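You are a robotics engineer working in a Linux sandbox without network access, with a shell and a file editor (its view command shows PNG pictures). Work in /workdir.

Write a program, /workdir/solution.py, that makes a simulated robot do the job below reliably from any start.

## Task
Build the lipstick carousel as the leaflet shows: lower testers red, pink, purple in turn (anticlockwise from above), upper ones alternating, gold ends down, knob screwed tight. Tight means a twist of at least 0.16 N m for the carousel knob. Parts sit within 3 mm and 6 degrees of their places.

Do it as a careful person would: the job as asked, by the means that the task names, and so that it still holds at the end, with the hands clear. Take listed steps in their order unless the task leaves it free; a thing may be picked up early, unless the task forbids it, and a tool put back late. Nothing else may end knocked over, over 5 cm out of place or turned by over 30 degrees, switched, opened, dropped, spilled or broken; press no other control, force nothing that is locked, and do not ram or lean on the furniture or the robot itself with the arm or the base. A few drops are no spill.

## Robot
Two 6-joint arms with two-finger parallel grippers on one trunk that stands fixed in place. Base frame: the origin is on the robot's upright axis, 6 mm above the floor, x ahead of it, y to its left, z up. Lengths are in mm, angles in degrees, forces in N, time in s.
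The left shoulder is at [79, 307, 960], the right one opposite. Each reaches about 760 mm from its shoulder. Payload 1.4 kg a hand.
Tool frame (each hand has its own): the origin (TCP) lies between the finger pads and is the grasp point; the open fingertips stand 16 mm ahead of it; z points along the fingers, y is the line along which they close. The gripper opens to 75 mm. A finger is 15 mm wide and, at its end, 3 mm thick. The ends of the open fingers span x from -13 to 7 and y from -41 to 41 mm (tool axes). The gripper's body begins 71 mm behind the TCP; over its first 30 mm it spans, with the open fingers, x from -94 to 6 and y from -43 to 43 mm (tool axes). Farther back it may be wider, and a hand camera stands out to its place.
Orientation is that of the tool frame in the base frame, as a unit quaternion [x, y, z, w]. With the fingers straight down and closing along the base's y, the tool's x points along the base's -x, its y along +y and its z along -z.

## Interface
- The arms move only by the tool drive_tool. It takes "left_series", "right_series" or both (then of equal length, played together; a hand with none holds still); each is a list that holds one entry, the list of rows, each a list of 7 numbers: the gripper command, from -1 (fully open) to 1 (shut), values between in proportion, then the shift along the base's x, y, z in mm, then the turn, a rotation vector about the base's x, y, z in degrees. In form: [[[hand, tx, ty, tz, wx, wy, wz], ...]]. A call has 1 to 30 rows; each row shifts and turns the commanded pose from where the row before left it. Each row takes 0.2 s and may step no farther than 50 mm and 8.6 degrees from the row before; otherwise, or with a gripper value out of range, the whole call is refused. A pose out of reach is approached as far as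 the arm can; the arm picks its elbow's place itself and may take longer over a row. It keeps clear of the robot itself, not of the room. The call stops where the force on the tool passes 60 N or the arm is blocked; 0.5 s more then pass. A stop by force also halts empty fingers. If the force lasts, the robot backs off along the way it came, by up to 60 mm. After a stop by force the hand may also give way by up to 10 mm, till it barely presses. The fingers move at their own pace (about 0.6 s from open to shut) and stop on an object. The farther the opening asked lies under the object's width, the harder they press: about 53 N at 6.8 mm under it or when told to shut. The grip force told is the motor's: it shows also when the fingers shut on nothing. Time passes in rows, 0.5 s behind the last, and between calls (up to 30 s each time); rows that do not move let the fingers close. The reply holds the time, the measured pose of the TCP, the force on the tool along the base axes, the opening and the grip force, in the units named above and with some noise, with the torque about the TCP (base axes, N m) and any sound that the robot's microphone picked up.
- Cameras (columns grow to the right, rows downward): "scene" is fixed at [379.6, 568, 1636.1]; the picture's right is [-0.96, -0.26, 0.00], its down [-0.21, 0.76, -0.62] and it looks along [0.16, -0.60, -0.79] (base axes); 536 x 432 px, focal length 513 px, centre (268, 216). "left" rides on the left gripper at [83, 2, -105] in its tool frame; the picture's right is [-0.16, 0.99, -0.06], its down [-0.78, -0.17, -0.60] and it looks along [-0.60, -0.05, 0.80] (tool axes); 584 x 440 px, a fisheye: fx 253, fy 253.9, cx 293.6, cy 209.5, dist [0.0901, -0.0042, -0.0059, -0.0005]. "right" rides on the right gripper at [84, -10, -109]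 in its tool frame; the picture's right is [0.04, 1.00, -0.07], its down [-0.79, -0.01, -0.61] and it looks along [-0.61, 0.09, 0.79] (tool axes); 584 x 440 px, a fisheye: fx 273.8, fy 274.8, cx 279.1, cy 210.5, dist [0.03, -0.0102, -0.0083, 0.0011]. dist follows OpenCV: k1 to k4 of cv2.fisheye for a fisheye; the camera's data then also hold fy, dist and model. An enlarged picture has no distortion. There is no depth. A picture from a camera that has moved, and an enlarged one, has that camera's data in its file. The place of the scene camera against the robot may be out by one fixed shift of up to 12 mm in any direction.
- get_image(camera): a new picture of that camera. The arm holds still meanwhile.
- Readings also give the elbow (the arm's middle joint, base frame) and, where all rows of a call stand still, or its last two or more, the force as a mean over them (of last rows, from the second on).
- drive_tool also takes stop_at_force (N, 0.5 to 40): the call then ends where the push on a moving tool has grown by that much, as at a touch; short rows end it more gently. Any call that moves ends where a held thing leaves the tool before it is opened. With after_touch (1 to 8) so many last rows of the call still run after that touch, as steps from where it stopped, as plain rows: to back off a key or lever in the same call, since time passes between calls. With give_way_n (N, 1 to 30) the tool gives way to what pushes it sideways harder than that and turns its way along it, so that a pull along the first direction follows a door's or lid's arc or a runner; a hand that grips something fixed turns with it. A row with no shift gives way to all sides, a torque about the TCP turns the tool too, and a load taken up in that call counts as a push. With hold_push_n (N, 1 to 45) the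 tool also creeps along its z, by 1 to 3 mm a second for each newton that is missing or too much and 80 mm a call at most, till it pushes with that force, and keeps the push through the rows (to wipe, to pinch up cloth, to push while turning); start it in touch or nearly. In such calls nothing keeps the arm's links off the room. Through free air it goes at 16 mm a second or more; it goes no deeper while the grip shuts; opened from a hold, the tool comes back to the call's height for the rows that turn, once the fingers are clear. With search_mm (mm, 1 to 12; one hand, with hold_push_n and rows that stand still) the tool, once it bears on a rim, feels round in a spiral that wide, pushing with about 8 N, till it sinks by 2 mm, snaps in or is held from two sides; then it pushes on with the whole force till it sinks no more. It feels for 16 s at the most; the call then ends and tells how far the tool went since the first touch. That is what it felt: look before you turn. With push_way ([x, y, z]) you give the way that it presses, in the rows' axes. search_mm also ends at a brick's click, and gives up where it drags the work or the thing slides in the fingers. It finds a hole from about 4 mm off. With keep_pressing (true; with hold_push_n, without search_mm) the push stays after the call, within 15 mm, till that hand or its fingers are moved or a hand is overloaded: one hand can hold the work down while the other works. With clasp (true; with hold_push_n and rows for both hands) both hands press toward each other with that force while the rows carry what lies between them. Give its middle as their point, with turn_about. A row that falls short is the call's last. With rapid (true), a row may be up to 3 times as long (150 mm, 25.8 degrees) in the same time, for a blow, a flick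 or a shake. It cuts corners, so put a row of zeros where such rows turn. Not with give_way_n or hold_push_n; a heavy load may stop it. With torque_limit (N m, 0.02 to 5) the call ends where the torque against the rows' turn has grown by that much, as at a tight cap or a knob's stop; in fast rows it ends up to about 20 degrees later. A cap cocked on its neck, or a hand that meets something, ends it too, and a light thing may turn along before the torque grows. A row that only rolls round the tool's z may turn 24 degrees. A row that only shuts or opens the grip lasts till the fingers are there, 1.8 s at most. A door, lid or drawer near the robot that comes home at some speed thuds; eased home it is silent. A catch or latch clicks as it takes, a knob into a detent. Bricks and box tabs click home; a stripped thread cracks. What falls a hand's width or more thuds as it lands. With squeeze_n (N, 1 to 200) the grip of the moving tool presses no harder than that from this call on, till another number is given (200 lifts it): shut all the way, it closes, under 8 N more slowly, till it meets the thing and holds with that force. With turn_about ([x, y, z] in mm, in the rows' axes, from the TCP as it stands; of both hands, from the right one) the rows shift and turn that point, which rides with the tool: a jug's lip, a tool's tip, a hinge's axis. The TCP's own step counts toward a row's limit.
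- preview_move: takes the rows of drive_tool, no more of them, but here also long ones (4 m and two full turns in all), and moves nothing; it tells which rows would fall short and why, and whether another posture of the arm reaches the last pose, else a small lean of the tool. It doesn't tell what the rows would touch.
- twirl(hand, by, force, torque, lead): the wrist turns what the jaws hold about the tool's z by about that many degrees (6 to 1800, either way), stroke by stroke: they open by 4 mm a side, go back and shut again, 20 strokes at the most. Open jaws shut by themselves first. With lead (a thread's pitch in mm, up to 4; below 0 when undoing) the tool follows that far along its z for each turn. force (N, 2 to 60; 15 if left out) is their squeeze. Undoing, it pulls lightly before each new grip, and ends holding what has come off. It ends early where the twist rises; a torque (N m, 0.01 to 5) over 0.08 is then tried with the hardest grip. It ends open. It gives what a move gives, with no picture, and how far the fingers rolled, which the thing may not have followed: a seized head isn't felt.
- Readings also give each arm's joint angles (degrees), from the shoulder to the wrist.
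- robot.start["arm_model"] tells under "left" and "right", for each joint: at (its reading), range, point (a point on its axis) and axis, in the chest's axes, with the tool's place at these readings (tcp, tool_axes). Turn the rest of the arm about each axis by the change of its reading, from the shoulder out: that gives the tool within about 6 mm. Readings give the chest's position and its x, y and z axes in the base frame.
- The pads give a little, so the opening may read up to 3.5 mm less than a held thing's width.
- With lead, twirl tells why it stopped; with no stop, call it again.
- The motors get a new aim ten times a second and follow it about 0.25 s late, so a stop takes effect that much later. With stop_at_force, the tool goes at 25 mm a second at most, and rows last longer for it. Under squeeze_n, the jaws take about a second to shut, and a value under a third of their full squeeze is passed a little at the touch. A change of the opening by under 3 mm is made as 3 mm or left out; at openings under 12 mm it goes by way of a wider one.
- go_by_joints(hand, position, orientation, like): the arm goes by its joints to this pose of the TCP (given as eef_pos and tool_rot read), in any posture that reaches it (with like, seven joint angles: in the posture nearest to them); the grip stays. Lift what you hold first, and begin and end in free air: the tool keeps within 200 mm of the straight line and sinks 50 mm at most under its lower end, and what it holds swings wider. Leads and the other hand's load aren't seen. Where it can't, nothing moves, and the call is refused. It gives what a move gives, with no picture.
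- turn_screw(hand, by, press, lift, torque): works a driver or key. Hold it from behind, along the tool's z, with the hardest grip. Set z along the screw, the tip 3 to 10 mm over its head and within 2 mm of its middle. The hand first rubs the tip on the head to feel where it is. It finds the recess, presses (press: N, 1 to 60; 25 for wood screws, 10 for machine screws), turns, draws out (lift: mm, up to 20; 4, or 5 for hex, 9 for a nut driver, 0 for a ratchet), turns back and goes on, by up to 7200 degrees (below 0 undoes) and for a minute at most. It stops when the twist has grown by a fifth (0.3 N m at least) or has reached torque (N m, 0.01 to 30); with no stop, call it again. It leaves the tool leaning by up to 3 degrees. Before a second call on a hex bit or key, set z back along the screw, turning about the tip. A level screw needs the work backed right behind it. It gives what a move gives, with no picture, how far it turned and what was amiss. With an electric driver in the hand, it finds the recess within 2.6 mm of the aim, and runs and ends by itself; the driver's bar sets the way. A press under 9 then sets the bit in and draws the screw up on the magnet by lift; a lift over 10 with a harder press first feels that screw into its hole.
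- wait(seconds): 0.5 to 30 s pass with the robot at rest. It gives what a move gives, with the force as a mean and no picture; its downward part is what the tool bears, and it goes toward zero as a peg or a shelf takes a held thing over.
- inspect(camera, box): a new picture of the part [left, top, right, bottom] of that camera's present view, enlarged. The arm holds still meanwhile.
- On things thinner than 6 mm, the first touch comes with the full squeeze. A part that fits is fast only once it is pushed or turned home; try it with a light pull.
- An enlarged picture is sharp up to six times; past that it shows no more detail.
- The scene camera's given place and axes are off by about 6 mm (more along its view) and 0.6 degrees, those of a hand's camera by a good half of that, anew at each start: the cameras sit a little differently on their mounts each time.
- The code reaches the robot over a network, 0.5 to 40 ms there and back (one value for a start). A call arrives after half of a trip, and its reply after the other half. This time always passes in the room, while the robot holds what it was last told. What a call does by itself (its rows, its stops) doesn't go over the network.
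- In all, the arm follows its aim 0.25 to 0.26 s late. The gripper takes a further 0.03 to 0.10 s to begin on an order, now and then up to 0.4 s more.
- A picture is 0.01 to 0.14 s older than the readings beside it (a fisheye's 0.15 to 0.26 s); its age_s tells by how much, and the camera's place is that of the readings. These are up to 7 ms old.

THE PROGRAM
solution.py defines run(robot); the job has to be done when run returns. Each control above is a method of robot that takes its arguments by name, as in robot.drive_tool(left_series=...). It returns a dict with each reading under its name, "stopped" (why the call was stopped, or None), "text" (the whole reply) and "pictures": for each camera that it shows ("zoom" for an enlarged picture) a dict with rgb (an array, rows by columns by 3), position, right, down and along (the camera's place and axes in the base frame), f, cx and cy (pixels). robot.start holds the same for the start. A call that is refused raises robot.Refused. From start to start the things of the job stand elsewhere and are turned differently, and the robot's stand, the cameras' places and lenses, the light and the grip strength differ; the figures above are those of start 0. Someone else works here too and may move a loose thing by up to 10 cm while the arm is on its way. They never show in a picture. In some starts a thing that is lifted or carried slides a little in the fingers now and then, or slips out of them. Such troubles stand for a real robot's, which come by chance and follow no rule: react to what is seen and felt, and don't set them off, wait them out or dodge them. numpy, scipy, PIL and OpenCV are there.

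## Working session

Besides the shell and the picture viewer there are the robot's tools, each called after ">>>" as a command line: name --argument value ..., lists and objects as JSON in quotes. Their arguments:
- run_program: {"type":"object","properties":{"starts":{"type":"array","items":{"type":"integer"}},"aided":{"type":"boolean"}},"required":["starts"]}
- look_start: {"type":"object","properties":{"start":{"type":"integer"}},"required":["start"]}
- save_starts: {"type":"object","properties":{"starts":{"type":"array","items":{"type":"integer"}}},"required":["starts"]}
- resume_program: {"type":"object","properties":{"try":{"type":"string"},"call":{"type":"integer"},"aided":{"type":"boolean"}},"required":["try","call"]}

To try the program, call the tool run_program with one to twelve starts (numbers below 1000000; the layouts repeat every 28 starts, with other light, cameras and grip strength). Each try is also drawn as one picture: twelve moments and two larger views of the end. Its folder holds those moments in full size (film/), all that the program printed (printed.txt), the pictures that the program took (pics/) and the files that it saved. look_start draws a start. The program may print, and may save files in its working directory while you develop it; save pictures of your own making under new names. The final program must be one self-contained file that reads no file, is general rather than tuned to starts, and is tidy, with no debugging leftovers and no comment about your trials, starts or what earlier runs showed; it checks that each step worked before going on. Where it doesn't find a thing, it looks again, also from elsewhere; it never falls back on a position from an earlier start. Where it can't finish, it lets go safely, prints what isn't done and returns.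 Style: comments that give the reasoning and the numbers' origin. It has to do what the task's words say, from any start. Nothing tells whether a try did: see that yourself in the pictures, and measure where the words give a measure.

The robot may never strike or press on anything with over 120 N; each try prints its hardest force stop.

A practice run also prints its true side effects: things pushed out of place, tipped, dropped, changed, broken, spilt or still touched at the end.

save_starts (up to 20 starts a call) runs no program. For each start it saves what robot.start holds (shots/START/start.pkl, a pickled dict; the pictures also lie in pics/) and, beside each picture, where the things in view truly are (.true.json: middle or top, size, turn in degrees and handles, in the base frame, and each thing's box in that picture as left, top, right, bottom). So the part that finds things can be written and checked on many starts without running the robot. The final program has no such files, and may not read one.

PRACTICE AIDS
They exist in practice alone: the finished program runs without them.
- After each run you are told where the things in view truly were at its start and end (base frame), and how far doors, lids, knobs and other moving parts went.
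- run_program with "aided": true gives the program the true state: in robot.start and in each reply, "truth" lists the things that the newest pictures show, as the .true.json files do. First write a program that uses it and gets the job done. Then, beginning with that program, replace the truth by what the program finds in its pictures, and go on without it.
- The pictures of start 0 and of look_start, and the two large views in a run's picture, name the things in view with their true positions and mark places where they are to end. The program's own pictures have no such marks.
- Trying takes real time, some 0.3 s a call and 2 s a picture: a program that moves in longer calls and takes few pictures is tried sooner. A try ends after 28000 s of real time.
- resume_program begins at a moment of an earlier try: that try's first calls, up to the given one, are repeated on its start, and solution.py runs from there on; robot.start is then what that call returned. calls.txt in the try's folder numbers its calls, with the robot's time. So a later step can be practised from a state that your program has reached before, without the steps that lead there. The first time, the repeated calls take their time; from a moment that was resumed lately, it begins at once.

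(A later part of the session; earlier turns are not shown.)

>>> run_program --starts '[69,70,75,78,80,81,82,83]' --aided true

```text
start 69: the program ran to its end; ended at 1486 s after 1041 calls; force stops 0; side effects: none; picture: runs/027_start69/film.png
truly, at the start (base frame, mm): carousel foot middle [499.0, -53.0, 844.0], turned -96.0 degrees; thrust ring middle [682.0, 42.0, 746.0], turned -75.0 degrees; thrust ring middle [668.0, 305.0, 746.0], turned -70.0 degrees; large carousel plate middle [661.0, 169.0, 759.0], turned -65.0 degrees; spacer tube middle [477.0, 298.0, 766.0], turned -119.0 degrees; small carousel plate middle [488.0, 159.0, 759.0], turned -104.0 degrees; sign drum middle [699.0, -87.0, 764.0], turned -127.0 degrees; red lipstick tester middle [464.0, -323.0, 779.0], turned 45.0 degrees; pink lipstick tester middle [515.0, -293.0, 779.0], turned 123.0 degrees; purple lipstick tester middle [489.0, -207.0, 779.0], turned -36.0 degrees; red lipstick tester middle [532.0, -216.0, 779.0], turned -79.0 degrees; pink lipstick tester middle [481.0, -246.0, 779.0], turned 169.0 degrees; purple lipstick tester middle [498.0, -371.0, 779.0], turned 89.0 degrees; orange lipstick tester middle [523.0, -255.0, 779.0], turned -146.0 degrees; brown lipstick tester middle [472.0, -284.0, 779.0], turned -149.0 degrees; orange lipstick tester middle [455.0, -361.0, 779.0], turned 44.0 degrees
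truly, at the end (base frame, mm): carousel foot middle [499.0, -53.0, 844.0], turned -96.0 degrees; thrust ring middle [682.0, 42.0, 746.0], turned -75.0 degrees; large carousel plate middle [499.0, -53.0, 784.0], turned -162.0 degrees; spacer tube middle [477.0, 298.0, 766.0], turned -119.0 degrees; small carousel plate middle [488.0, 159.0, 759.0], turned -104.0 degrees; sign drum middle [699.0, -87.0, 764.0], turned -127.0 degrees; red lipstick tester middle [536.0, -86.0, 804.0], turned -132.0 degrees; pink lipstick tester middle [551.0, -341.0, 753.0], turned 97.0 degrees; purple lipstick tester middle [510.0, -5.0, 804.0], turned -105.0 degrees; red lipstick tester middle [463.0, -20.0, 804.0], turned -138.0 degrees; pink lipstick tester middle [546.0, -38.0, 804.0], turned 41.0 degrees; purple lipstick tester middle [489.0, -101.0, 804.0], turned -172.0 degrees; orange lipstick tester middle [523.0, -255.0, 779.0], turned -146.0 degrees; brown lipstick tester middle [472.0, -284.0, 779.0], turned -149.0 degrees; orange lipstick tester middle [455.0, -361.0, 779.0], turned 44.0 degrees; brown lipstick tester middle [506.0, -332.0, 779.0], turned 165.0 degrees
Trouble: the held thing left the tool.
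Trouble: the large plate is not seen where it should be.
Trouble: the left arm stopped: stopped in row 4 (left hand): the held thing left the tool; the commanded pose is now the measured one.
Trouble: the held thing left the tool.
Trouble: the held thing left the tool.
Trouble: the pink tester is not seen where it should be.
Trouble: the pink tester is not seen where it should be.
Trouble: the pink tester is not seen where it should be.
Trouble: the pink tester is not seen where it should be.
Trouble: the pink tester is not seen where it should be.
Trouble: the pink tester is not seen where it should be.
Trouble: the pink tester is not seen where it should be.
Not finished, for the pink tester is not seen where it should be. Still to do: small plate, drum, pink tester, orange tester, brown tester, orange tester, brown tester, spacer, knob, ring, tightening the knob.
real 1424 cpu 142 MB 379

start 70: the program ran to its end; ended at 1484 s after 1043 calls; force stops 0; side effects: none; picture: runs/027_start70/film.png
truly, at the start (base frame, mm): carousel foot middle [504.0, 6.0, 845.0], turned -103.0 degrees; thrust ring middle [655.0, -26.0, 745.0], turned -130.0 degrees; thrust ring middle [568.0, 392.0, 745.0], turned -101.0 degrees; large carousel plate middle [624.0, 235.0, 758.0], turned -92.0 degrees; spacer tube middle [642.0, 353.0, 765.0], turned -101.0 degrees; small carousel plate middle [452.0, 234.0, 758.0], turned -83.0 degrees; sign drum middle [652.0, -80.0, 763.0], turned -123.0 degrees; red lipstick tester middle [461.0, -285.0, 778.0], turned 178.0 degrees; pink lipstick tester middle [498.0, -238.0, 778.0], turned -112.0 degrees; purple lipstick tester middle [442.0, -166.0, 778.0], turned -118.0 degrees; red lipstick tester middle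 [485.0, -159.0, 778.0], turned 10.0 degrees; pink lipstick tester middle [448.0, -205.0, 778.0], turned -128.0 degrees; purple lipstick tester middle [511.0, -317.0, 778.0], turned -74.0 degrees; orange lipstick tester middle [491.0, -198.0, 778.0], turned -133.0 degrees; brown lipstick tester middle [454.0, -245.0, 778.0], turned -141.0 degrees; orange lipstick tester middle [467.0, -324.0, 778.0], turned 64.0 degrees
truly, at the end (base frame, mm): carousel foot middle [504.0, 6.0, 845.0], turned -103.0 degrees; large carousel plate middle [505.0, 6.0, 784.0], turned 145.0 degrees; spacer tube middle [505.0, 6.0, 825.0], turned -71.0 degrees; small carousel plate middle [505.0, 6.0, 875.0], turned 115.0 degrees; sign drum middle [505.0, 6.0, 914.0], turned -134.0 degrees; red lipstick tester middle [464.0, 36.0, 804.0], turned 111.0 degrees; pink lipstick tester middle [459.0, -14.0, 804.0], turned -90.0 degrees; purple lipstick tester middle [510.0, 56.0, 804.0], turned 156.0 degrees; red lipstick tester middle [545.0, -23.0, 804.0], turned 132.0 degrees; pink lipstick tester middle [550.0, 27.0, 804.0], turned 88.0 degrees; purple lipstick tester middle [500.0, -43.0, 804.0], turned 9.0 degrees; orange lipstick tester middle [467.0, 20.0, 895.0], turned -129.0 degrees; brown lipstick tester middle [491.0, -31.0, 895.0], turned 32.0 degrees; orange lipstick tester middle [543.0, -8.0, 895.0], turned -110.0 degrees; brown lipstick tester middle [519.0, 44.0, 895.0], turned -87.0 degrees; carousel knob middle [504.0, 6.0, 954.0], turned -104.0 degrees
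Trouble: the held thing left the tool.
Trouble: the held thing left the tool.
Trouble: the held thing left the tool.
Trouble: the held thing left the tool.
Trouble: the held thing left the tool.
Trouble: the held thing left the tool.
Trouble: the held thing left the tool.
Trouble: the held thing left the tool.
real 1660 cpu 174 MB 387

start 75: the program ran to its end; ended at 1763 s after 1266 calls; force stops 0; side effects: none; picture: runs/027_start75/film.png
truly, at the start (base frame, mm): carousel foot middle [556.0, 32.0, 842.0], turned -99.0 degrees; thrust ring middle [667.0, 78.0, 746.0], turned -58.0 degrees; thrust ring middle [582.0, 356.0, 746.0], turned -98.0 degrees; large carousel plate middle [607.0, 211.0, 758.0], turned -88.0 degrees; spacer tube middle [473.0, 357.0, 765.0], turned -106.0 degrees; small carousel plate middle [469.0, 198.0, 758.0], turned -101.0 degrees; sign drum middle [718.0, -41.0, 763.0], turned -72.0 degrees; red lipstick tester middle [496.0, -292.0, 778.0], turned -39.0 degrees; pink lipstick tester middle [523.0, -241.0, 778.0], turned 49.0 degrees; purple lipstick tester middle [456.0, -182.0, 778.0], turned 0.0 degrees; red lipstick tester middle [497.0, -168.0, 778.0], turned 123.0 degrees; pink lipstick tester middle [469.0, -219.0, 778.0], turned -170.0 degrees; purple lipstick tester middle [549.0, -315.0, 778.0], turned -134.0 degrees; orange lipstick tester middle [510.0, -204.0, 778.0], turned -146.0 degrees; brown lipstick tester middle [483.0, -255.0, 778.0], turned 72.0 degrees; orange lipstick tester middle [509.0, -329.0, 778.0], turned 140.0 degrees
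truly, at the end (base frame, mm): carousel foot middle [558.0, 31.0, 842.0], turned -98.0 degrees; large carousel plate middle [558.0, 31.0, 783.0], turned 110.0 degrees; small carousel plate middle [558.0, 31.0, 871.0], turned 112.0 degrees; sign drum middle [700.0, -46.0, 763.0], turned -72.0 degrees; red lipstick tester middle [542.0, 76.0, 803.0], turned -138.0 degrees; pink lipstick tester middle [605.0, 22.0, 803.0], turned -148.0 degrees; purple lipstick tester middle [590.0, 67.0, 803.0], turned -106.0 degrees; red lipstick tester middle [574.0, -14.0, 803.0], turned -150.0 degrees; pink lipstick tester middle [511.0, 39.0, 803.0], turned 162.0 degrees; purple lipstick tester middle [527.0, -6.0, 803.0], turned -99.0 degrees; orange lipstick tester middle [522.0, 46.0, 891.0], turned -121.0 degrees; brown lipstick tester middle [574.0, 66.0, 891.0], turned -34.0 degrees; orange lipstick tester middle [593.0, 15.0, 891.0], turned -14.0 degrees; brown lipstick tester middle [542.0, -5.0, 891.0], turned 61.0 degrees; carousel knob middle [744.0, -141.0, 752.0], turned -79.0 degrees; hair dye box middle [40.0, 508.0, 993.0], turned 3.0 degrees
Trouble: the held thing left the tool.
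Trouble: the held thing left the tool.
Trouble: the held thing left the tool.
Trouble: the ring is not seen where it should be.
Trouble: the held thing left the tool.
Trouble: the held thing left the tool.
Trouble: the held thing left the tool.
Trouble: the drum is not seen where it should be.
Trouble: the drum is not seen where it should be.
Trouble: the drum is not seen where it should be.
Trouble: the drum is not seen where it should be.
Trouble: the drum is not seen where it should be.
Trouble: the drum is not seen where it should be.
Trouble: the drum is not seen where it should be.
Not finished, for the drum is not seen where it should be. Still to do: drum, knob, tightening the knob.
real 1814 cpu 185 MB 384

start 78: the program ran to its end; ended at 1482 s after 1107 calls; force stops 0; side effects: none; picture: runs/027_start78/film.png
truly, at the start (base frame, mm): carousel foot middle [595.0, -32.0, 833.0], turned -99.0 degrees; thrust ring middle [643.0, 68.0, 735.0], turned -93.0 degrees; thrust ring middle [639.0, 299.0, 735.0], turned -48.0 degrees; large carousel plate middle [673.0, 170.0, 748.0], turned -82.0 degrees; spacer tube middle [530.0, 339.0, 754.0], turned -125.0 degrees; small carousel plate middle [458.0, 158.0, 748.0], turned -88.0 degrees; sign drum middle [631.0, -142.0, 753.0], turned -88.0 degrees; red lipstick tester middle [480.0, -332.0, 768.0], turned -32.0 degrees; pink lipstick tester middle [508.0, -281.0, 768.0], turned 115.0 degrees; purple lipstick tester middle [442.0, -220.0, 768.0], turned -8.0 degrees; red lipstick tester middle [483.0, -206.0, 768.0], turned 133.0 degrees; pink lipstick tester middle [455.0, -257.0, 768.0], turned 21.0 degrees; purple lipstick tester middle [533.0, -356.0, 768.0], turned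 -13.0 degrees; orange lipstick tester middle [496.0, -244.0, 768.0], turned 79.0 degrees; brown lipstick tester middle [467.0, -295.0, 768.0], turned -146.0 degrees; orange lipstick tester middle [492.0, -370.0, 768.0], turned 133.0 degrees
truly, at the end (base frame, mm): carousel foot middle [595.0, -32.0, 833.0], turned -99.0 degrees; thrust ring middle [643.0, 68.0, 735.0], turned -93.0 degrees; large carousel plate middle [596.0, -32.0, 773.0], turned 128.0 degrees; spacer tube middle [497.0, 369.0, 741.0], turned -119.0 degrees; small carousel plate middle [458.0, 158.0, 748.0], turned -88.0 degrees; sign drum middle [631.0, -142.0, 753.0], turned -88.0 degrees; red lipstick tester middle [566.0, 6.0, 793.0], turned -123.0 degrees; pink lipstick tester middle [548.0, -39.0, 793.0], turned 141.0 degrees; purple lipstick tester middle [615.0, 13.0, 793.0], turned -131.0 degrees; red lipstick tester middle [626.0, -72.0, 793.0], turned -63.0 degrees; pink lipstick tester middle [645.0, -26.0, 793.0], turned -160.0 degrees; purple lipstick tester middle [577.0, -78.0, 793.0], turned 94.0 degrees; orange lipstick tester middle [493.0, -243.0, 768.0], turned 79.0 degrees; brown lipstick tester middle [465.0, -295.0, 768.0], turned -146.0 degrees; orange lipstick tester middle [490.0, -369.0, 768.0], turned 133.0 degrees; brown lipstick tester middle [518.0, -318.0, 768.0], turned 124.0 degrees
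Trouble: the held thing left the tool.
Trouble: the held thing left the tool.
Trouble: the held thing left the tool.
Trouble: the held thing left the tool.
Trouble: the fingers could not be brought round the spacer.
Trouble: the fingers could not be brought round the spacer.
Trouble: the fingers could not be brought round the spacer.
Trouble: the fingers could not be brought round the spacer.
Trouble: the fingers could not be brought round the spacer.
Trouble: the fingers could not be brought round the spacer.
Trouble: the fingers could not be brought round the spacer.
Not finished, for the fingers could not be brought round the spacer. Still to do: small plate, drum, orange tester, brown tester, orange tester, brown tester, spacer, knob, ring, tightening the knob.
real 1441 cpu 137 MB 387

start 80: the program ran to its end; ended at 1534 s after 1114 calls; force stops 0; side effects: none; picture: runs/027_start80/film.png
truly, at the start (base frame, mm): carousel foot middle [516.0, 75.0, 844.0], turned -70.0 degrees; thrust ring middle [697.0, 129.0, 737.0], turned -102.0 degrees; thrust ring middle [638.0, 388.0, 737.0], turned -60.0 degrees; large carousel plate middle [467.0, 236.0, 751.0], turned -84.0 degrees; spacer tube middle [683.0, -68.0, 758.0], turned -70.0 degrees; small carousel plate middle [609.0, 266.0, 751.0], turned -93.0 degrees; sign drum middle [530.0, 416.0, 756.0], turned -137.0 degrees; red lipstick tester middle [463.0, -269.0, 772.0], turned 155.0 degrees; pink lipstick tester middle [522.0, -246.0, 772.0], turned 67.0 degrees; purple lipstick tester middle [509.0, -149.0, 772.0], turned -96.0 degrees; red lipstick tester middle [553.0, -165.0, 772.0], turned 108.0 degrees; pink lipstick tester middle [494.0, -189.0, 772.0], turned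 34.0 degrees; purple lipstick tester middle [492.0, -326.0, 772.0], turned 44.0 degrees; orange lipstick tester middle [538.0, -205.0, 772.0], turned -164.0 degrees; brown lipstick tester middle [478.0, -229.0, 772.0], turned 93.0 degrees; orange lipstick tester middle [448.0, -309.0, 772.0], turned 178.0 degrees
truly, at the end (base frame, mm): carousel foot middle [515.0, 75.0, 844.0], turned -70.0 degrees; large carousel plate middle [516.0, 75.0, 778.0], turned 127.0 degrees; spacer tube middle [515.0, 75.0, 822.0], turned -48.0 degrees; small carousel plate middle [515.0, 74.0, 875.0], turned 150.0 degrees; sign drum middle [516.0, 75.0, 917.0], turned 168.0 degrees; red lipstick tester middle [484.0, 118.0, 800.0], turned 55.0 degrees; pink lipstick tester middle [464.0, 69.0, 800.0], turned 115.0 degrees; purple lipstick tester middle [494.0, 26.0, 800.0], turned -42.0 degrees; red lipstick tester middle [547.0, 33.0, 800.0], turned 174.0 degrees; pink lipstick tester middle [568.0, 81.0, 800.0], turned -139.0 degrees; purple lipstick tester middle [537.0, 123.0, 800.0], turned -65.0 degrees; orange lipstick tester middle [474.0, 64.0, 897.0], turned -133.0 degrees; brown lipstick tester middle [505.0, 116.0, 896.0], turned 26.0 degrees; orange lipstick tester middle [557.0, 85.0, 897.0], turned 48.0 degrees; brown lipstick tester middle [526.0, 33.0, 897.0], turned 163.0 degrees; carousel knob middle [515.0, 75.0, 960.0], turned -101.0 degrees
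Trouble: the held thing left the tool.
Trouble: the held thing left the tool.
Trouble: the held thing left the tool.
Trouble: the held thing left the tool.
Trouble: the held thing left the tool.
Trouble: the held thing left the tool.
Trouble: the held thing left the tool.
Trouble: the held thing left the tool.
real 1751 cpu 160 MB 386

start 81: the program ran to its end; ended at 1403 s after 998 calls; force stops 0; side effects: none; picture: runs/027_start81/film.png
truly, at the start (base frame, mm): carousel foot middle [534.0, -76.0, 849.0], turned -102.0 degrees; thrust ring middle [663.0, 62.0, 748.0], turned -101.0 degrees; thrust ring middle [602.0, 351.0, 748.0], turned -134.0 degrees; large carousel plate middle [484.0, 158.0, 761.0], turned -108.0 degrees; spacer tube middle [487.0, 278.0, 768.0], turned -71.0 degrees; small carousel plate middle [639.0, 170.0, 761.0], turned -104.0 degrees; sign drum middle [646.0, -99.0, 766.0], turned -88.0 degrees; red lipstick tester middle [419.0, -349.0, 781.0], turned 86.0 degrees; pink lipstick tester middle [471.0, -318.0, 781.0], turned -157.0 degrees; purple lipstick tester middle [444.0, -229.0, 781.0], turned 5.0 degrees; red lipstick tester middle [488.0, -238.0, 781.0], turned 152.0 degrees; pink lipstick tester middle [436.0, -269.0, 781.0], turned -70.0 degrees; purple lipstick tester middle [455.0, -398.0, 781.0], turned -151.0 degrees; orange lipstick tester middle [479.0, -278.0, 781.0], turned 13.0 degrees; brown lipstick tester middle [427.0, -309.0, 781.0], turned 117.0 degrees; orange lipstick tester middle [411.0, -389.0, 781.0], turned -43.0 degrees
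truly, at the end (base frame, mm): carousel foot middle [534.0, -76.0, 849.0], turned -102.0 degrees; large carousel plate middle [534.0, -76.0, 787.0], turned 112.0 degrees; spacer tube middle [533.0, -76.0, 829.0], turned -107.0 degrees; small carousel plate middle [533.0, -76.0, 879.0], turned 105.0 degrees; sign drum middle [534.0, -76.0, 919.0], turned -130.0 degrees; red lipstick tester middle [516.0, -30.0, 808.0], turned 13.0 degrees; pink lipstick tester middle [485.0, -69.0, 808.0], turned -134.0 degrees; red lipstick tester middle [553.0, -124.0, 808.0], turned -108.0 degrees; purple lipstick tester middle [503.0, -116.0, 808.0], turned -131.0 degrees; orange lipstick tester middle [498.0, -56.0, 900.0], turned 41.0 degrees; brown lipstick tester middle [554.0, -41.0, 900.0], turned 4.0 degrees; orange lipstick tester middle [569.0, -97.0, 900.0], turned 162.0 degrees; brown lipstick tester middle [512.0, -112.0, 900.0], turned 6.0 degrees; carousel knob middle [534.0, -76.0, 960.0], turned -71.0 degrees; hair dye box middle [101.0, 515.0, 1002.0], turned -3.0 degrees; mailer left inner wall middle [406.0, -628.0, 745.0], turned to -0.0 degrees (shut 90.0, open 0.0)
truly, parts that move: mailer left inner wall turns from 90 (shut) to 0 (open) degrees: -0 at the start, -0 to -0 on the way, -0 at the end
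Trouble: the held thing left the tool.
Trouble: the held thing left the tool.
Trouble: the right arm stopped: stopped in row 16 (right hand): the held thing left the tool; the commanded pose is now the measured one.
Trouble: the held thing left the tool.
Trouble: the held thing left the tool.
Trouble: the held thing left the tool.
Trouble: the held thing left the tool.
real 1559 cpu 168 MB 384

start 82: the program ran to its end; ended at 940 s after 638 calls; force stops 0; side effects: none; picture: runs/027_start82/film.png
truly, at the start (base frame, mm): carousel foot middle [560.0, 28.0, 836.0], turned -91.0 degrees; thrust ring middle [714.0, 84.0, 737.0], turned -110.0 degrees; thrust ring middle [588.0, 390.0, 737.0], turned -44.0 degrees; large carousel plate middle [622.0, 295.0, 749.0], turned -90.0 degrees; spacer tube middle [459.0, 377.0, 756.0], turned -74.0 degrees; small carousel plate middle [472.0, 207.0, 749.0], turned -105.0 degrees; sign drum middle [734.0, 8.0, 754.0], turned -122.0 degrees; red lipstick tester middle [490.0, -243.0, 770.0], turned 131.0 degrees; pink lipstick tester middle [544.0, -216.0, 770.0], turned -2.0 degrees; purple lipstick tester middle [524.0, -127.0, 770.0], turned 151.0 degrees; red lipstick tester middle [566.0, -139.0, 770.0], turned -89.0 degrees; pink lipstick tester middle [512.0, -165.0, 770.0], turned -162.0 degrees; purple lipstick tester middle [521.0, -293.0, 770.0], turned -51.0 degrees; orange lipstick tester middle [555.0, -178.0, 770.0], turned -62.0 degrees; brown lipstick tester middle [501.0, -204.0, 770.0], turned 178.0 degrees; orange lipstick tester middle [479.0, -281.0, 770.0], turned -104.0 degrees
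truly, at the end (base frame, mm): carousel foot middle [560.0, 28.0, 836.0], turned -91.0 degrees; thrust ring middle [714.0, 84.0, 737.0], turned -110.0 degrees; large carousel plate middle [560.0, 28.0, 775.0], turned 38.0 degrees; spacer tube middle [459.0, 377.0, 756.0], turned -74.0 degrees; small carousel plate middle [472.0, 207.0, 749.0], turned -105.0 degrees; sign drum middle [685.0, -15.0, 754.0], turned -121.0 degrees; red lipstick tester middle [505.0, -272.0, 745.0], turned 164.0 degrees; pink lipstick tester middle [543.0, -217.0, 770.0], turned -2.0 degrees; purple lipstick tester middle [523.0, -127.0, 770.0], turned 151.0 degrees; red lipstick tester middle [600.0, 57.0, 795.0], turned 75.0 degrees; pink lipstick tester middle [566.0, -22.0, 795.0], turned -52.0 degrees; purple lipstick tester middle [606.0, 8.0, 795.0], turned 139.0 degrees; orange lipstick tester middle [554.0, -178.0, 770.0], turned -62.0 degrees; brown lipstick tester middle [501.0, -204.0, 770.0], turned 178.0 degrees; orange lipstick tester middle [479.0, -281.0, 770.0], turned -104.0 degrees; brown lipstick tester middle [532.0, -255.0, 770.0], turned 175.0 degrees
Trouble: the held thing left the tool.
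Trouble: the red tester is out of reach.
Trouble: the red tester is out of reach.
Trouble: the red tester is out of reach.
Trouble: the red tester is out of reach.
Trouble: the red tester is out of reach.
Trouble: the red tester is out of reach.
Trouble: the red tester is out of reach.
Trouble: the red tester is out of reach.
Not finished, for the red tester is out of reach. Still to do: small plate, drum, red tester, purple tester, orange tester, brown tester, pink tester, orange tester, brown tester, spacer, knob, ring, tightening the knob.
real 920 cpu 95 MB 387

start 83: the program ran to its end; ended at 1952 s after 1306 calls; force stops 0; side effects: lc stick7 on the floor; picture: runs/027_start83/film.png
truly, at the start (base frame, mm): carousel foot middle [555.0, -19.0, 832.0], turned -91.0 degrees; thrust ring middle [676.0, -6.0, 735.0], turned -76.0 degrees; thrust ring middle [654.0, 320.0, 735.0], turned -110.0 degrees; large carousel plate middle [643.0, 217.0, 748.0], turned -75.0 degrees; spacer tube middle [461.0, 275.0, 754.0], turned -120.0 degrees; small carousel plate middle [450.0, 196.0, 748.0], turned -105.0 degrees; sign drum middle [633.0, -133.0, 752.0], turned -134.0 degrees; red lipstick tester middle [456.0, -227.0, 767.0], turned -151.0 degrees; pink lipstick tester middle [505.0, -196.0, 767.0], turned 151.0 degrees; purple lipstick tester middle [477.0, -112.0, 767.0], turned 79.0 degrees; red lipstick tester middle [519.0, -120.0, 767.0], turned 142.0 degrees; pink lipstick tester middle [470.0, -150.0, 767.0], turned 3.0 degrees; purple lipstick tester middle [491.0, -273.0, 767.0], turned 82.0 degrees; orange lipstick tester middle [512.0, -158.0, 767.0], turned -107.0 degrees; brown lipstick tester middle [463.0, -189.0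, 767.0], turned -51.0 degrees; orange lipstick tester middle [449.0, -265.0, 767.0], turned -47.0 degrees
truly, at the end (base frame, mm): carousel foot middle [565.0, -24.0, 832.0], turned -93.0 degrees; large carousel plate middle [565.0, -25.0, 773.0], turned 121.0 degrees; small carousel plate middle [565.0, -25.0, 861.0], turned 26.0 degrees; sign drum middle [633.0, -133.0, 752.0], turned -134.0 degrees; pink lipstick tester middle [517.0, -25.0, 792.0], turned 170.0 degrees; purple lipstick tester middle [541.0, -66.0, 792.0], turned 155.0 degrees; pink lipstick tester middle [614.0, -25.0, 792.0], turned 176.0 degrees; purple lipstick tester middle [590.0, 17.0, 792.0], turned -11.0 degrees; orange lipstick tester middle [510.0, -158.0, 767.0], turned -107.0 degrees; brown lipstick tester middle [545.0, -20.0, 0.0], turned 17.0 degrees; orange lipstick tester middle [552.0, -62.0, 880.0], turned 60.0 degrees; brown lipstick tester middle [602.0, -38.0, 880.0], turned -119.0 degrees; carousel knob middle [617.0, -278.0, 741.0], turned -106.0 degrees; mailer left inner wall middle [327.0, -618.0, 732.0], turned to -0.0 degrees (shut 90.0, open 0.0); mailer left wall top middle [350.0, -641.0, 732.0], turned to -0.0 degrees (shut 90.0, open 0.0); mailer left outer wall middle [373.0, -663.0, 732.0], turned to -0.0 degrees (shut 90.0, open 0.0)
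truly, parts that move: mailer left inner wall turns from 90 (shut) to 0 (open) degrees: -0 at the start, -0 to -0 on the way, -0 at the end; mailer left wall top turns from 90 (shut) to 0 (open) degrees: -0 at the start, -0 to -0 on the way, -0 at the end; mailer left outer wall turns from 90 (shut) to 0 (open) degrees: -0 at the start, -0 to -0 on the way, -0 at the end
Trouble: the ring is not seen where it should be.
Trouble: the held thing left the tool.
Trouble: the held thing left the tool.
Trouble: the held thing left the tool.
Trouble: the held thing left the tool.
Trouble: the held thing left the tool.
Trouble: the brown tester is not seen where it should be.
Trouble: the brown tester is not seen where it should be.
Trouble: the brown tester is not seen where it should be.
Trouble: the brown tester is not seen where it should be.
Trouble: the brown tester is not seen where it should be.
Trouble: the brown tester is not seen where it should be.
Trouble: the brown tester is not seen where it should be.
Trouble: the brown tester is not seen where it should be.
Trouble: the brown tester is not seen where it should be.
Not finished, for the brown tester is not seen where it should be. Still to do: drum, brown tester, orange tester, knob, tightening the knob.
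real 1951 cpu 255 MB 386
```

```bash
cd /workdir && ls && wc -l src/* && cat dev/build.sh && ls runs | tail -30
```

```text
dev
pics
runs
shots
solution.py
src
src_old2
src_old3
start0
   146 src/00_head.py
   128 src/10_kin.py
   301 src/20_shapes.py
   392 src/30_vision.py
   211 src/40_arm.py
    86 src/50_calib.py
   303 src/60_bench.py
   126 src/70_plan.py
   441 src/80_build.py
   110 src/85_knob.py
   222 src/90_main.py
  2466 total
#!/bin/bash
# usage: build.sh [extra files...]  -> dev solution with recorder ; build.sh final
cd /workdir
if [ "$1" = final ]; then cat src/[0-9]*.py | grep -v '#D$' > solution.py; else cat src/[0-9]*.py dev/hooks.py "$@" dev/rec.py > solution.py; fi
python -c "import ast;ast.parse(open('solution.py').read())" && wc -l solution.py
024_start61
024_start72
025_start57
025_start59
025_start60
025_start62
025_start63
025_start64
025_start65
025_start66
026_start67
026_start68
026_start69
026_start70
026_start71
026_start73
026_start74
026_start75
026_start76
026_start77
026_start78
026_start79
027_start69
027_start70
027_start75
027_start78
027_start80
027_start81
027_start82
027_start83
```

```bash
cd /workdir && cat src/00_head.py src/20_shapes.py
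```

```text
"""Builds the lipstick carousel with two soft arms, guided by the hand cameras.

The leaflet's order: thrust ring, large plate, six testers, spacer tube, thrust
ring, small plate, four testers, sign drum, knob.

The arms' readings are several degrees off, far more than the fits allow.  So
the program first calibrates both arms on the carousel's foot, then finds every
part by matching its outline, and steers each grip and each fit by what the
cameras show: one hand works while the other looks on from the side.

Units are mm, degrees (radians where said), N and s; places are in the base frame.
"""
import copy
import itertools

import cv2
import numpy as np
from scipy import ndimage
from scipy.optimize import linear_sum_assignment
from scipy.sparse.csgraph import shortest_path
from scipy.spatial import ConvexHull, Delaunay
from scipy.spatial.distance import cdist
from scipy.spatial.transform import Rotation

UP = np.array([0.0, 0.0, 1.0])


class Trouble(Exception):
    """A step did not work out; the caller may try it anew."""


class Unfinished(Exception):
    """No further try would help."""


class BadHold(Trouble):
    """The part has to be set down and gripped anew."""


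class Lost(Trouble):
    def __init__(self, part):
        super().__init__(f"the {part} is not seen where it should be")
        self.part = part


# --------------------------------------------------------------------------
# Geometry
# --------------------------------------------------------------------------

def norm(v):
    return np.linalg.norm(v, axis=-1)


def unit(v):
    v = np.asarray(v, float)
    return v / np.maximum(norm(v), 1e-9)[..., None]


def turn(degrees):
    """Matrix of a rotation vector."""
    return cv2.Rodrigues(np.radians(np.asarray(degrees, float)))[0]


def turn_of(matrix):
    """Rotation vector of a matrix."""
    return Rotation.from_matrix(matrix).as_rotvec(degrees=True)


def turn_onto(a, b):
    """The shortest rotation vector that takes direction a to direction b."""
    axis = np.cross(a, b)
    return unit(axis) * np.degrees(np.arctan2(norm(axis), np.dot(a, b)))


def level(heading):
    """The level unit vector of a heading."""
    return np.array([np.cos(np.radians(heading)), np.sin(np.radians(heading)), 0.0])


def bearing(v):
    return np.degrees(np.arctan2(v[1], v[0]))


def wrap(angle, period=360.0):
    return (angle + period / 2) % period - period / 2


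def box(xs, ys, zs):
    return np.array(list(itertools.product(xs, ys, zs)), float)


def attitude(heading, tilt, roll=0.0):
    """Tool axes with the fingers tilted from straight down toward a heading.

    Without roll the jaws close along a level line and the camera hangs under the hand.
    """
    return turn([0, 0, heading]) @ turn([0, -tilt, 0]) @ np.diag([-1.0, 1.0, -1.0]) @ turn([0, 0, roll])


def heading_of(axes):
    return wrap(bearing(axes[:, 1]) - 90.0)


def tilt_of(axes):
    return np.degrees(np.arctan2(-axes[2, 0], -axes[2, 2]))


class Pose:
    """A place p and axes R."""

    def __init__(self, p, R=None):
        self.p = np.array(p, float)
        self.R = np.eye(3) if R is None else np.array(R, float)

    def __matmul__(self, other):
        return Pose(self.p + self.R @ other.p, self.R @ other.R)

    def inverse(self):
        return Pose(-self.R.T @ self.p, self.R.T)

    def out(self, points):
        """Own coordinates to outer ones."""
        return np.asarray(points, float) @ self.R.T + self.p

    def into(self, points):
        """Outer coordinates to own ones."""
        return (np.asarray(points, float) - self.p) @ self.R

    def shifted(self, by):
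        return Pose(self.p + by, self.R)

    def turned(self, by, about):
        Q = turn(by)
        return Pose(about + Q @ (self.p - about), Q @ self.R)

    def plus(self, step):
        """Shifted by step[:3] and turned by step[3:] about its own origin."""
        return Pose(self.p + step[:3], turn(step[3:]) @ self.R)

    def minus(self, other):
        return np.r_[self.p - other.p, turn_of(self.R @ other.R.T)]

    def toward(self, other, share):
        return self.plus(share * other.minus(self))


# --------------------------------------------------------------------------
# Shapes of the parts and of the hand
# --------------------------------------------------------------------------
# Every part is turned about an upright axis.  A profile lists its corners from
# the underside outward and up: radius, height, whether the corner shows as a
# line inside the outline, and the paint of the face that follows.  The sizes
# were measured on enlarged pictures and hold for a foot of 136 mm; the kit's
# common scale is measured at each start.

FOOT = [(0, 0, 0, None), (68, 0, 0, "maroon"), (68, 7, 0, None), (66.9, 8.6, 0, None), (65.8, 9.5, 0, "maroon"),
        (17, 18, 0, None), (4.9, 18, 0, None), (4.9, 204.2, 0, None), (3.55, 206, 0, None), (3.55, 216.5, 0, None),
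        (2.8, 217.6, 0, None), (0, 217.6, 0, None)]
RING = [(5.4, 2, 0, None), (7.5, 0, 1, "steel"), (16.3, 0, 0, None), (16.95, 0.5, 0, "steel"), (16.95, 3.5, 1, "black"),
        (16.95, 5.5, 1, "steel"), (16.95, 8.5, 0, None), (16.3, 9, 0, "steel"), (7.5, 9, 1, None), (5.4, 7, 1, None),
        (5.4, 2, 0, None)]
SPACER = [(5.4, 2, 0, None), (7.5, 0, 0, "maroon"), (10.9, 0, 0, "maroon"), (10.9, 50, 0, "maroon"),
          (5.4, 50, 1, None), (5.4, 40, 0, None)]
DRUM = [(5.4, 2, 0, None), (7.5, 0, 0, "maroon"), (21.95, 0, 0, "maroon"), (21.95, 46, 0, "maroon"),
        (5.4, 46, 1, None), (5.4, 36, 0, None)]
KNOB = [(4, 8, 0, None), (4, 1.5, 0, None), (5.5, 0, 0, "gold"), (9, 0, 0, "gold"), (9, 3.9, 0, None),
        (14.95, 3.9, 0, "gold"), (14.95, 13.8, 1, None), (14.95, 16.2, 0, None), (14.2, 17.4, 0, "gold"),
        (6.5, 21.6, 0, "gold"), (0, 22, 0, None)]
TESTER = [(0, 0, 0, "gold"), (8.85, 0, 0, None), (9.35, 0.55, 0, "gold"), (9.4, 25.5, 1, "cap"), (9.4, 66, 0, None),
          (9.2, 67.5, 0, None), (6, 69.8, 0, "cap"), (0, 70, 0, None)]
CUP = [(13.3, 4, 0, "cream"), (13.25, 19.4, 0, None), (12.9, 20, 0, None), (11.6, 20, 0, None), (10.1, 18.5, 1, None),
       (10.1, 4, 0, None)]
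# One of the rack's cups, with its share of the rack's floor.
SOCKET = [(34, 0, 0, None), (34, 4, 0, None), (13.2, 4, 0, None), (13.2, 19, 0, None), (10, 19, 0, None)]
SEAT, CUP_DEPTH = FOOT[5][1], CUP[2][1] - CUP[0][1]


def plate_profile(radius):
    return [(5.4, 2, 0, None), (7.5, 0, 1, "cream"), (radius, 0, 1, "gold"), (radius, 3.3, 1, "cream"),
            (14, 4, 0, "cream"), (14, 36, 1, "cream"), (5.4, 36, 1, None), (5.4, 26, 0, None)]


class Shape:
    """Turned pieces, each (x, y, profile), and the cylinders (x, y, radius, low, high) that they fill."""

    def __init__(self, pieces, solids, cups=()):
        self.pieces = [(np.array([x, y, 0.0]), np.array([c[:3] for c in profile], float), [c[3] for c in profile])
                       for x, y, profile in pieces]
        self.solids = np.array(solids, float)
        self.cups = np.array(cups, float)
        self.radius, self.height = self.pieces[0][1][:, :2].max(axis=0)
        self.skin, self.skin_normals, self.skin_paints = self._skin()

    def _skin(self):
        """Points all over the faces, about 5 mm apart (9 on the wide discs)."""
        points, normals, paints = [], [], []
        for centre, corners, faces in self.pieces:
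            for (r0, z0, _), (r1, z1, _), paint in zip(corners, corners[1:], faces):
                length = np.hypot(r1 - r0, z1 - z0)
                step = 9.0 if abs(r1 - r0) > 30 else 5.0
                rows = int(np.ceil(length / step))
                for share in (np.arange(rows) + 0.5) / rows:
                    r, z = r0 + share * (r1 - r0), z0 + share * (z1 - z0)
                    out = circle(max(5, int(2 * np.pi * r / step)))
                    points.append(centre + r * out + z * UP)
                    normals.append((out * (z1 - z0) - UP * (r1 - r0)) / length)
                    paints += [paint or ""] * len(out)
        return np.vstack(points), np.vstack(normals), np.array(paints)

    def outline(self, eye, pixel):
        """Points on the lines seen from eye, about 5 pixels (of that size) apart, their tangents and normals."""
        found = []
        for number, (centre, corners, _) in enumerate(self.pieces):
            e = eye - centre
            run = np.diff(corners[:, :2], axis=0)
            lengths = norm(run)
            normals = np.c_[run[:, 1], -run[:, 0]] / lengths[:, None]
            for k, (r, z, marked) in enumerate(corners[:-1]):
                nr, nz = normals[k]
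                # The two lines along which a flank turns away from the eye.
                if abs(nr) > 0.35 and lengths[k] > 2.5:
                    cosine = (r - nz * (e[2] - z) / nr) / max(np.hypot(e[0], e[1]), 1e-6)
                    count = int(np.clip(lengths[k] / (5 * pixel), 1, 40))
                    along = corners[k, :2] + np.outer((np.arange(count) + 0.5) / count, run[k])
                    for sign in (-1, 1) if nr > 0 and abs(cosine) < 1 else ():
                        out = level(bearing(e) + sign * np.degrees(np.arccos(cosine)))
                        found.append(np.c_[centre + np.outer(along[:, 0], out) + np.outer(along[:, 1], UP),
                                           np.tile(np.r_[nr * UP - nz * out, nr * out + nz * UP, min(number, 1) * 100 + k + 0.5], (count, 1))])
                if k == 0:
                    continue
                # A corner shows where one of its faces is turned away, or as a marked line
                # where both faces are seen at least 2 pixels wide.
                out = circle(int(np.clip(2 * np.pi * r / (5 * pixel), 12, 120 if r > 30 else 60)))
                points = r * out + z * UP
                sight = unit(e - points)
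                facing = np.c_[np.sum(sight * out, axis=1), sight[:, 2]] @ normals[k - 1:k + 1].T
                convex = run[k - 1, 0] * run[k, 1] - run[k - 1, 1] * run[k, 0] > 0
                shows = (facing[:, 0] * facing[:, 1] < 0) & convex
                if marked:
                    shows |= (facing * lengths[k - 1:k + 1]).min(axis=1) > min(2 * pixel, 0.8)
                mean = unit(normals[k - 1] + normals[k])
                found.append(np.c_[centre + points, np.cross(UP, out), mean[0] * out + mean[1] * UP,
                                   np.full(len(out), min(number, 1) * 100 + k)][shows])
        found = np.vstack(found)
        return found[:, :3], found[:, 3:6], found[:, 6:9], found[:, 9]


def circle(count):
    angles = (np.arange(count) + 0.5) * 2 * np.pi / count
    return np.c_[np.cos(angles), np.sin(angles), np.zeros(count)]


def ball(middle, radius):
    return middle + radius * np.vstack([circle(8), UP, -UP])


def plain_shape(profile):
    radius, height = np.max([c[:2] for c in profile], axis=0)
    return Shape([(0, 0, profile)], [(0, 0, radius, 0, height)])


def plate_shape(radius, count, pitch_radius):
    cups = [pitch_radius * level(360.0 * i / count) + CUP[0][1] * UP for i in range(count)]
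    return Shape([(0, 0, plate_profile(radius))] + [(x, y, CUP) for x, y, _ in cups],
                 [(0, 0, radius, 0, 4), (0, 0, 14, 4, 36)] + [(x, y, 13.2, 4, 20) for x, y, _ in cups], cups)


SHAPES = {"foot": Shape([(0, 0, FOOT)], [(0, 0, 68, 0, 9), (0, 0, 30, 9, 16), (0, 0, 5, 9, 204), (0, 0, 3.6, 204, 217)]),
          "ring": plain_shape(RING), "spacer": plain_shape(SPACER), "drum": plain_shape(DRUM),
          "knob": Shape([(0, 0, KNOB)], [(0, 0, 14.9, 3.9, 16.5), (0, 0, 9, 0, 20)]),
          "tester": Shape([(0, 0, TESTER)], [(0, 0, 9.4, 0, 68), (0, 0, 6, 68, 70)]),
          "socket": Shape([(0, 0, SOCKET)], [(0, 0, 34, 0, 4), (0, 0, 13.2, 4, 19)]),
          "carousel": plain_shape([(0, 0, 0, None), (70, 0, 0, None), (70, 30, 0, None), (55, 198, 0, None), (0, 228, 0, None)]),
          "large plate": plate_shape(69, 6, 52.2), "small plate": plate_shape(59, 4, 42.3)}


class Part:
    """A thing of the kit.  Its pose is that of the middle of its underside."""

    def __init__(self, kind, pose, scale, colour=None):
        self.kind, self.pose, self.scale, self.colour = kind, pose, scale, colour
        self.shape = SHAPES[kind]
        self.sunk = -1.0        # up to this height a cup of the rack hides it
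        self.riders = {}        # the testers on a plate, by the numbers of their cups

    def __str__(self):
        return f"{self.colour} {self.kind}" if self.colour else self.kind

    def at(self, pose):
        twin = copy.copy(self)
        twin.pose = pose
        return twin

    @property
    def axis(self):
        return self.pose.R[:, 2]

    @property
    def radius(self):
        return self.scale * self.shape.radius

    @property
    def height(self):
        return self.scale * self.shape.height

    @property
    def middle(self):
        return self.pose.p + self.axis * self.height / 2

    @property
    def top(self):
        return self.pose.p + self.axis * self.height

    @property
    def badge(self):
        """A point amid the part's own paint: on a disc, in a tester's cap, else in the middle."""
        return self.pose.p + self.axis * (6 if self.shape.radius > 50 else self.height * (0.8 if self.colour else 0.5))

    @property
    def reach(self):
        """The radius of a ball about the middle that holds it all."""
        return np.hypot(self.radius, self.height / 2)

    @property
    def lean(self):
        return norm(turn_onto(UP, self.axis)) if self.axis[2] > -0.9999 else 180.0

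    @property
    def fallen(self):
        return self.axis[2] < 0.978     # by over 12 degrees

    def cloud(self):
        return self.pose.out(self.scale * self.shape.skin)

    def distance(self, points):
        """Of each point from the part's cylinders; below zero inside."""
        local, solids = self.pose.into(points)[:, None], self.scale * self.shape.solids
        aside = norm(local[..., :2] - solids[:, :2]) - solids[:, 2]
        return np.maximum(aside, np.maximum(solids[:, 3] - local[..., 2], local[..., 2] - solids[:, 4])).min(axis=1)

    def hides(self, points, eye, grow):
        """Which points the part's cylinders, grown by that much, hide from eye."""
        a = self.pose.into(points)
        d = self.pose.into(eye) - a
        d[np.abs(d[:, 2]) < 1e-6, 2] = 1e-6
        hidden = np.zeros(len(a), bool)
        dd = d[:, 0] ** 2 + d[:, 1] ** 2 + 1e-9
        for x, y, r, low, high in self.scale * self.shape.solids:
            ox, oy = a[:, 0] - x, a[:, 1] - y
            nearest = -(ox * d[:, 0] + oy * d[:, 1]) / dd
            half = np.sqrt(np.maximum(nearest ** 2 - (ox ** 2 + oy ** 2 - (r + grow) ** 2) / dd, 0))
            t0, t1 = (low - grow - a[:, 2]) / d[:, 2], (high + grow - a[:, 2]) / d[:, 2]
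            enter, leave = np.maximum(nearest - half, np.minimum(t0, t1)), np.minimum(nearest + half, np.maximum(t0, t1))
            # A ray that starts inside a cylinder, as from a rounded corner, has to cross 5 mm of it.
            hidden |= (enter < 1) & (leave > np.where(enter > 0, enter, 5.0 / norm(d)))
        return hidden


class Block:
    """A convex piece of the hand."""

    def __init__(self, corners):
        hull = ConvexHull(corners)
        self.corners = hull.points[hull.vertices]
        planes = np.unique(np.round(hull.equations, 4), axis=0)
        self.normals, self.offsets = planes[:, :3], planes[:, 3]

    def distance(self, points):
        return (points @ self.normals.T + self.offsets).max(axis=1)

    def hides(self, points, eye, grow):
        here = points @ self.normals.T + self.offsets - grow
        there = eye @ self.normals.T + self.offsets - grow
        with np.errstate(divide="ignore", invalid="ignore"):
            cut = here / (here - there)
        enter = np.where(there < here, cut, 0.0).max(axis=1).clip(0, None)
        return enter < np.where(there > here, cut, 1.0).min(axis=1).clip(None, 1)


FULL_OPENING = 75.0
# A finger's cross sections, measured on side and front views of the hand: tool z,
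# its span in tool x, and its thickness outward from the pad.
FINGER = [(16, -5, 6.3, 3), (-9, -26.5, 6.3, 7), (-40, -57, 6.3, 17.5), (-52, -94, 6.3, 20), (-66, -94, 6.3, 20)]


class OpenFingers:
    """The outline of the wide open fingers in their own camera; it tells how that camera sits."""

    # Each line's ends: tool x, distance outward from the pad, tool z.
    LINES = [((6.3, 15.0, -33), (6.3, 8.3, -13)), ((6.3, 6.5, -6), (6.3, 3.5, 13)),
             ((5.8, 2.3, 15.6), (5.8, 0.8, 15.6)), ((4, 0, 16), (-4, 0, 16)), ((-7, 0, 13.5), (-22, 0, -4))]
    solids, radius, height = np.zeros((0, 5)), 50.0, 0.0

    def __init__(self):
        ends = np.array([[(x, sign * (FULL_OPENING / 2 + out), z) for x, out, z in line]
                         for line in self.LINES for sign in (-1, 1)])
        shares = np.linspace(0, 1, 8)[:, None, None]
        self.points = (ends[:, 0] + shares * (ends[:, 1] - ends[:, 0])).reshape(-1, 3)
        self.tangents = np.tile(unit(ends[:, 1] - ends[:, 0]), (len(shares), 1))
        self.skin = box([6.3], (-40, 40), range(-30, 11, 5))
        self.skin_normals = np.tile([1.0, 0, 0], (len(self.skin), 1))
        self.skin_paints = np.full(len(self.skin), "black")

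    def outline(self, eye, pixel):
        return self.points, self.tangents, 0 * self.points, np.arange(len(self.points))


SHAPES["fingers"] = OpenFingers()


class HandShape:
    """The hand in its tool frame, as convex blocks; each finger's blocks ride on its pad."""

    def __init__(self, mount):
        self.fingers = [(sign, Block(np.vstack([box((back, front), (0, sign * thick), [z])
                                                for z, back, front, thick in pair])))
                        for sign in (-1, 1) for pair in zip(FINGER, FINGER[1:])]
        axis, behind = np.array([-44.6, 0, 0]), mount.out([0, 0, -10.5])
        rod = box([0], (-5, 5), (-5, 5))
        self.camera = Block(mount.out(box((-10, 10), (-10, 10), (-21, 0))))
        self.body = [Block(box((-94, 6.3), (-43, 43), (-58, -82))),
                     Block(box((-90, -70), (-20, 20), (-82, -106))),
                     Block(np.vstack([axis + 31 * circle(8) + z * UP for z in (-82, -190)])),
                     Block(np.vstack([behind + rod, axis + behind[2] * UP + rod])), self.camera]

    def blocks(self, opening):
        """Each block with the shift that it has at this opening."""
        return ([(block, np.array([0, sign * opening / 2, 0])) for sign, block in self.fingers]
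                + [(block, np.zeros(3)) for block in self.body])


class HandAt:
    """The hand at a pose, as something that hides things."""

    def __init__(self, shape, pose, opening):
        self.blocks, self.pose = shape.blocks(opening), pose
        self.middle, self.reach = pose.out([-10, 0, -90]), 125.0

    def hides(self, points, eye, grow):
        points, eye = self.pose.into(points), self.pose.into(eye)
        hidden = np.zeros(len(points), bool)
        for block, shift in self.blocks:
            if block.distance((eye - shift)[None])[0] > 12:      # not the camera's own housing
                hidden |= block.hides(points - shift, eye - shift, grow)
        return hidden
```

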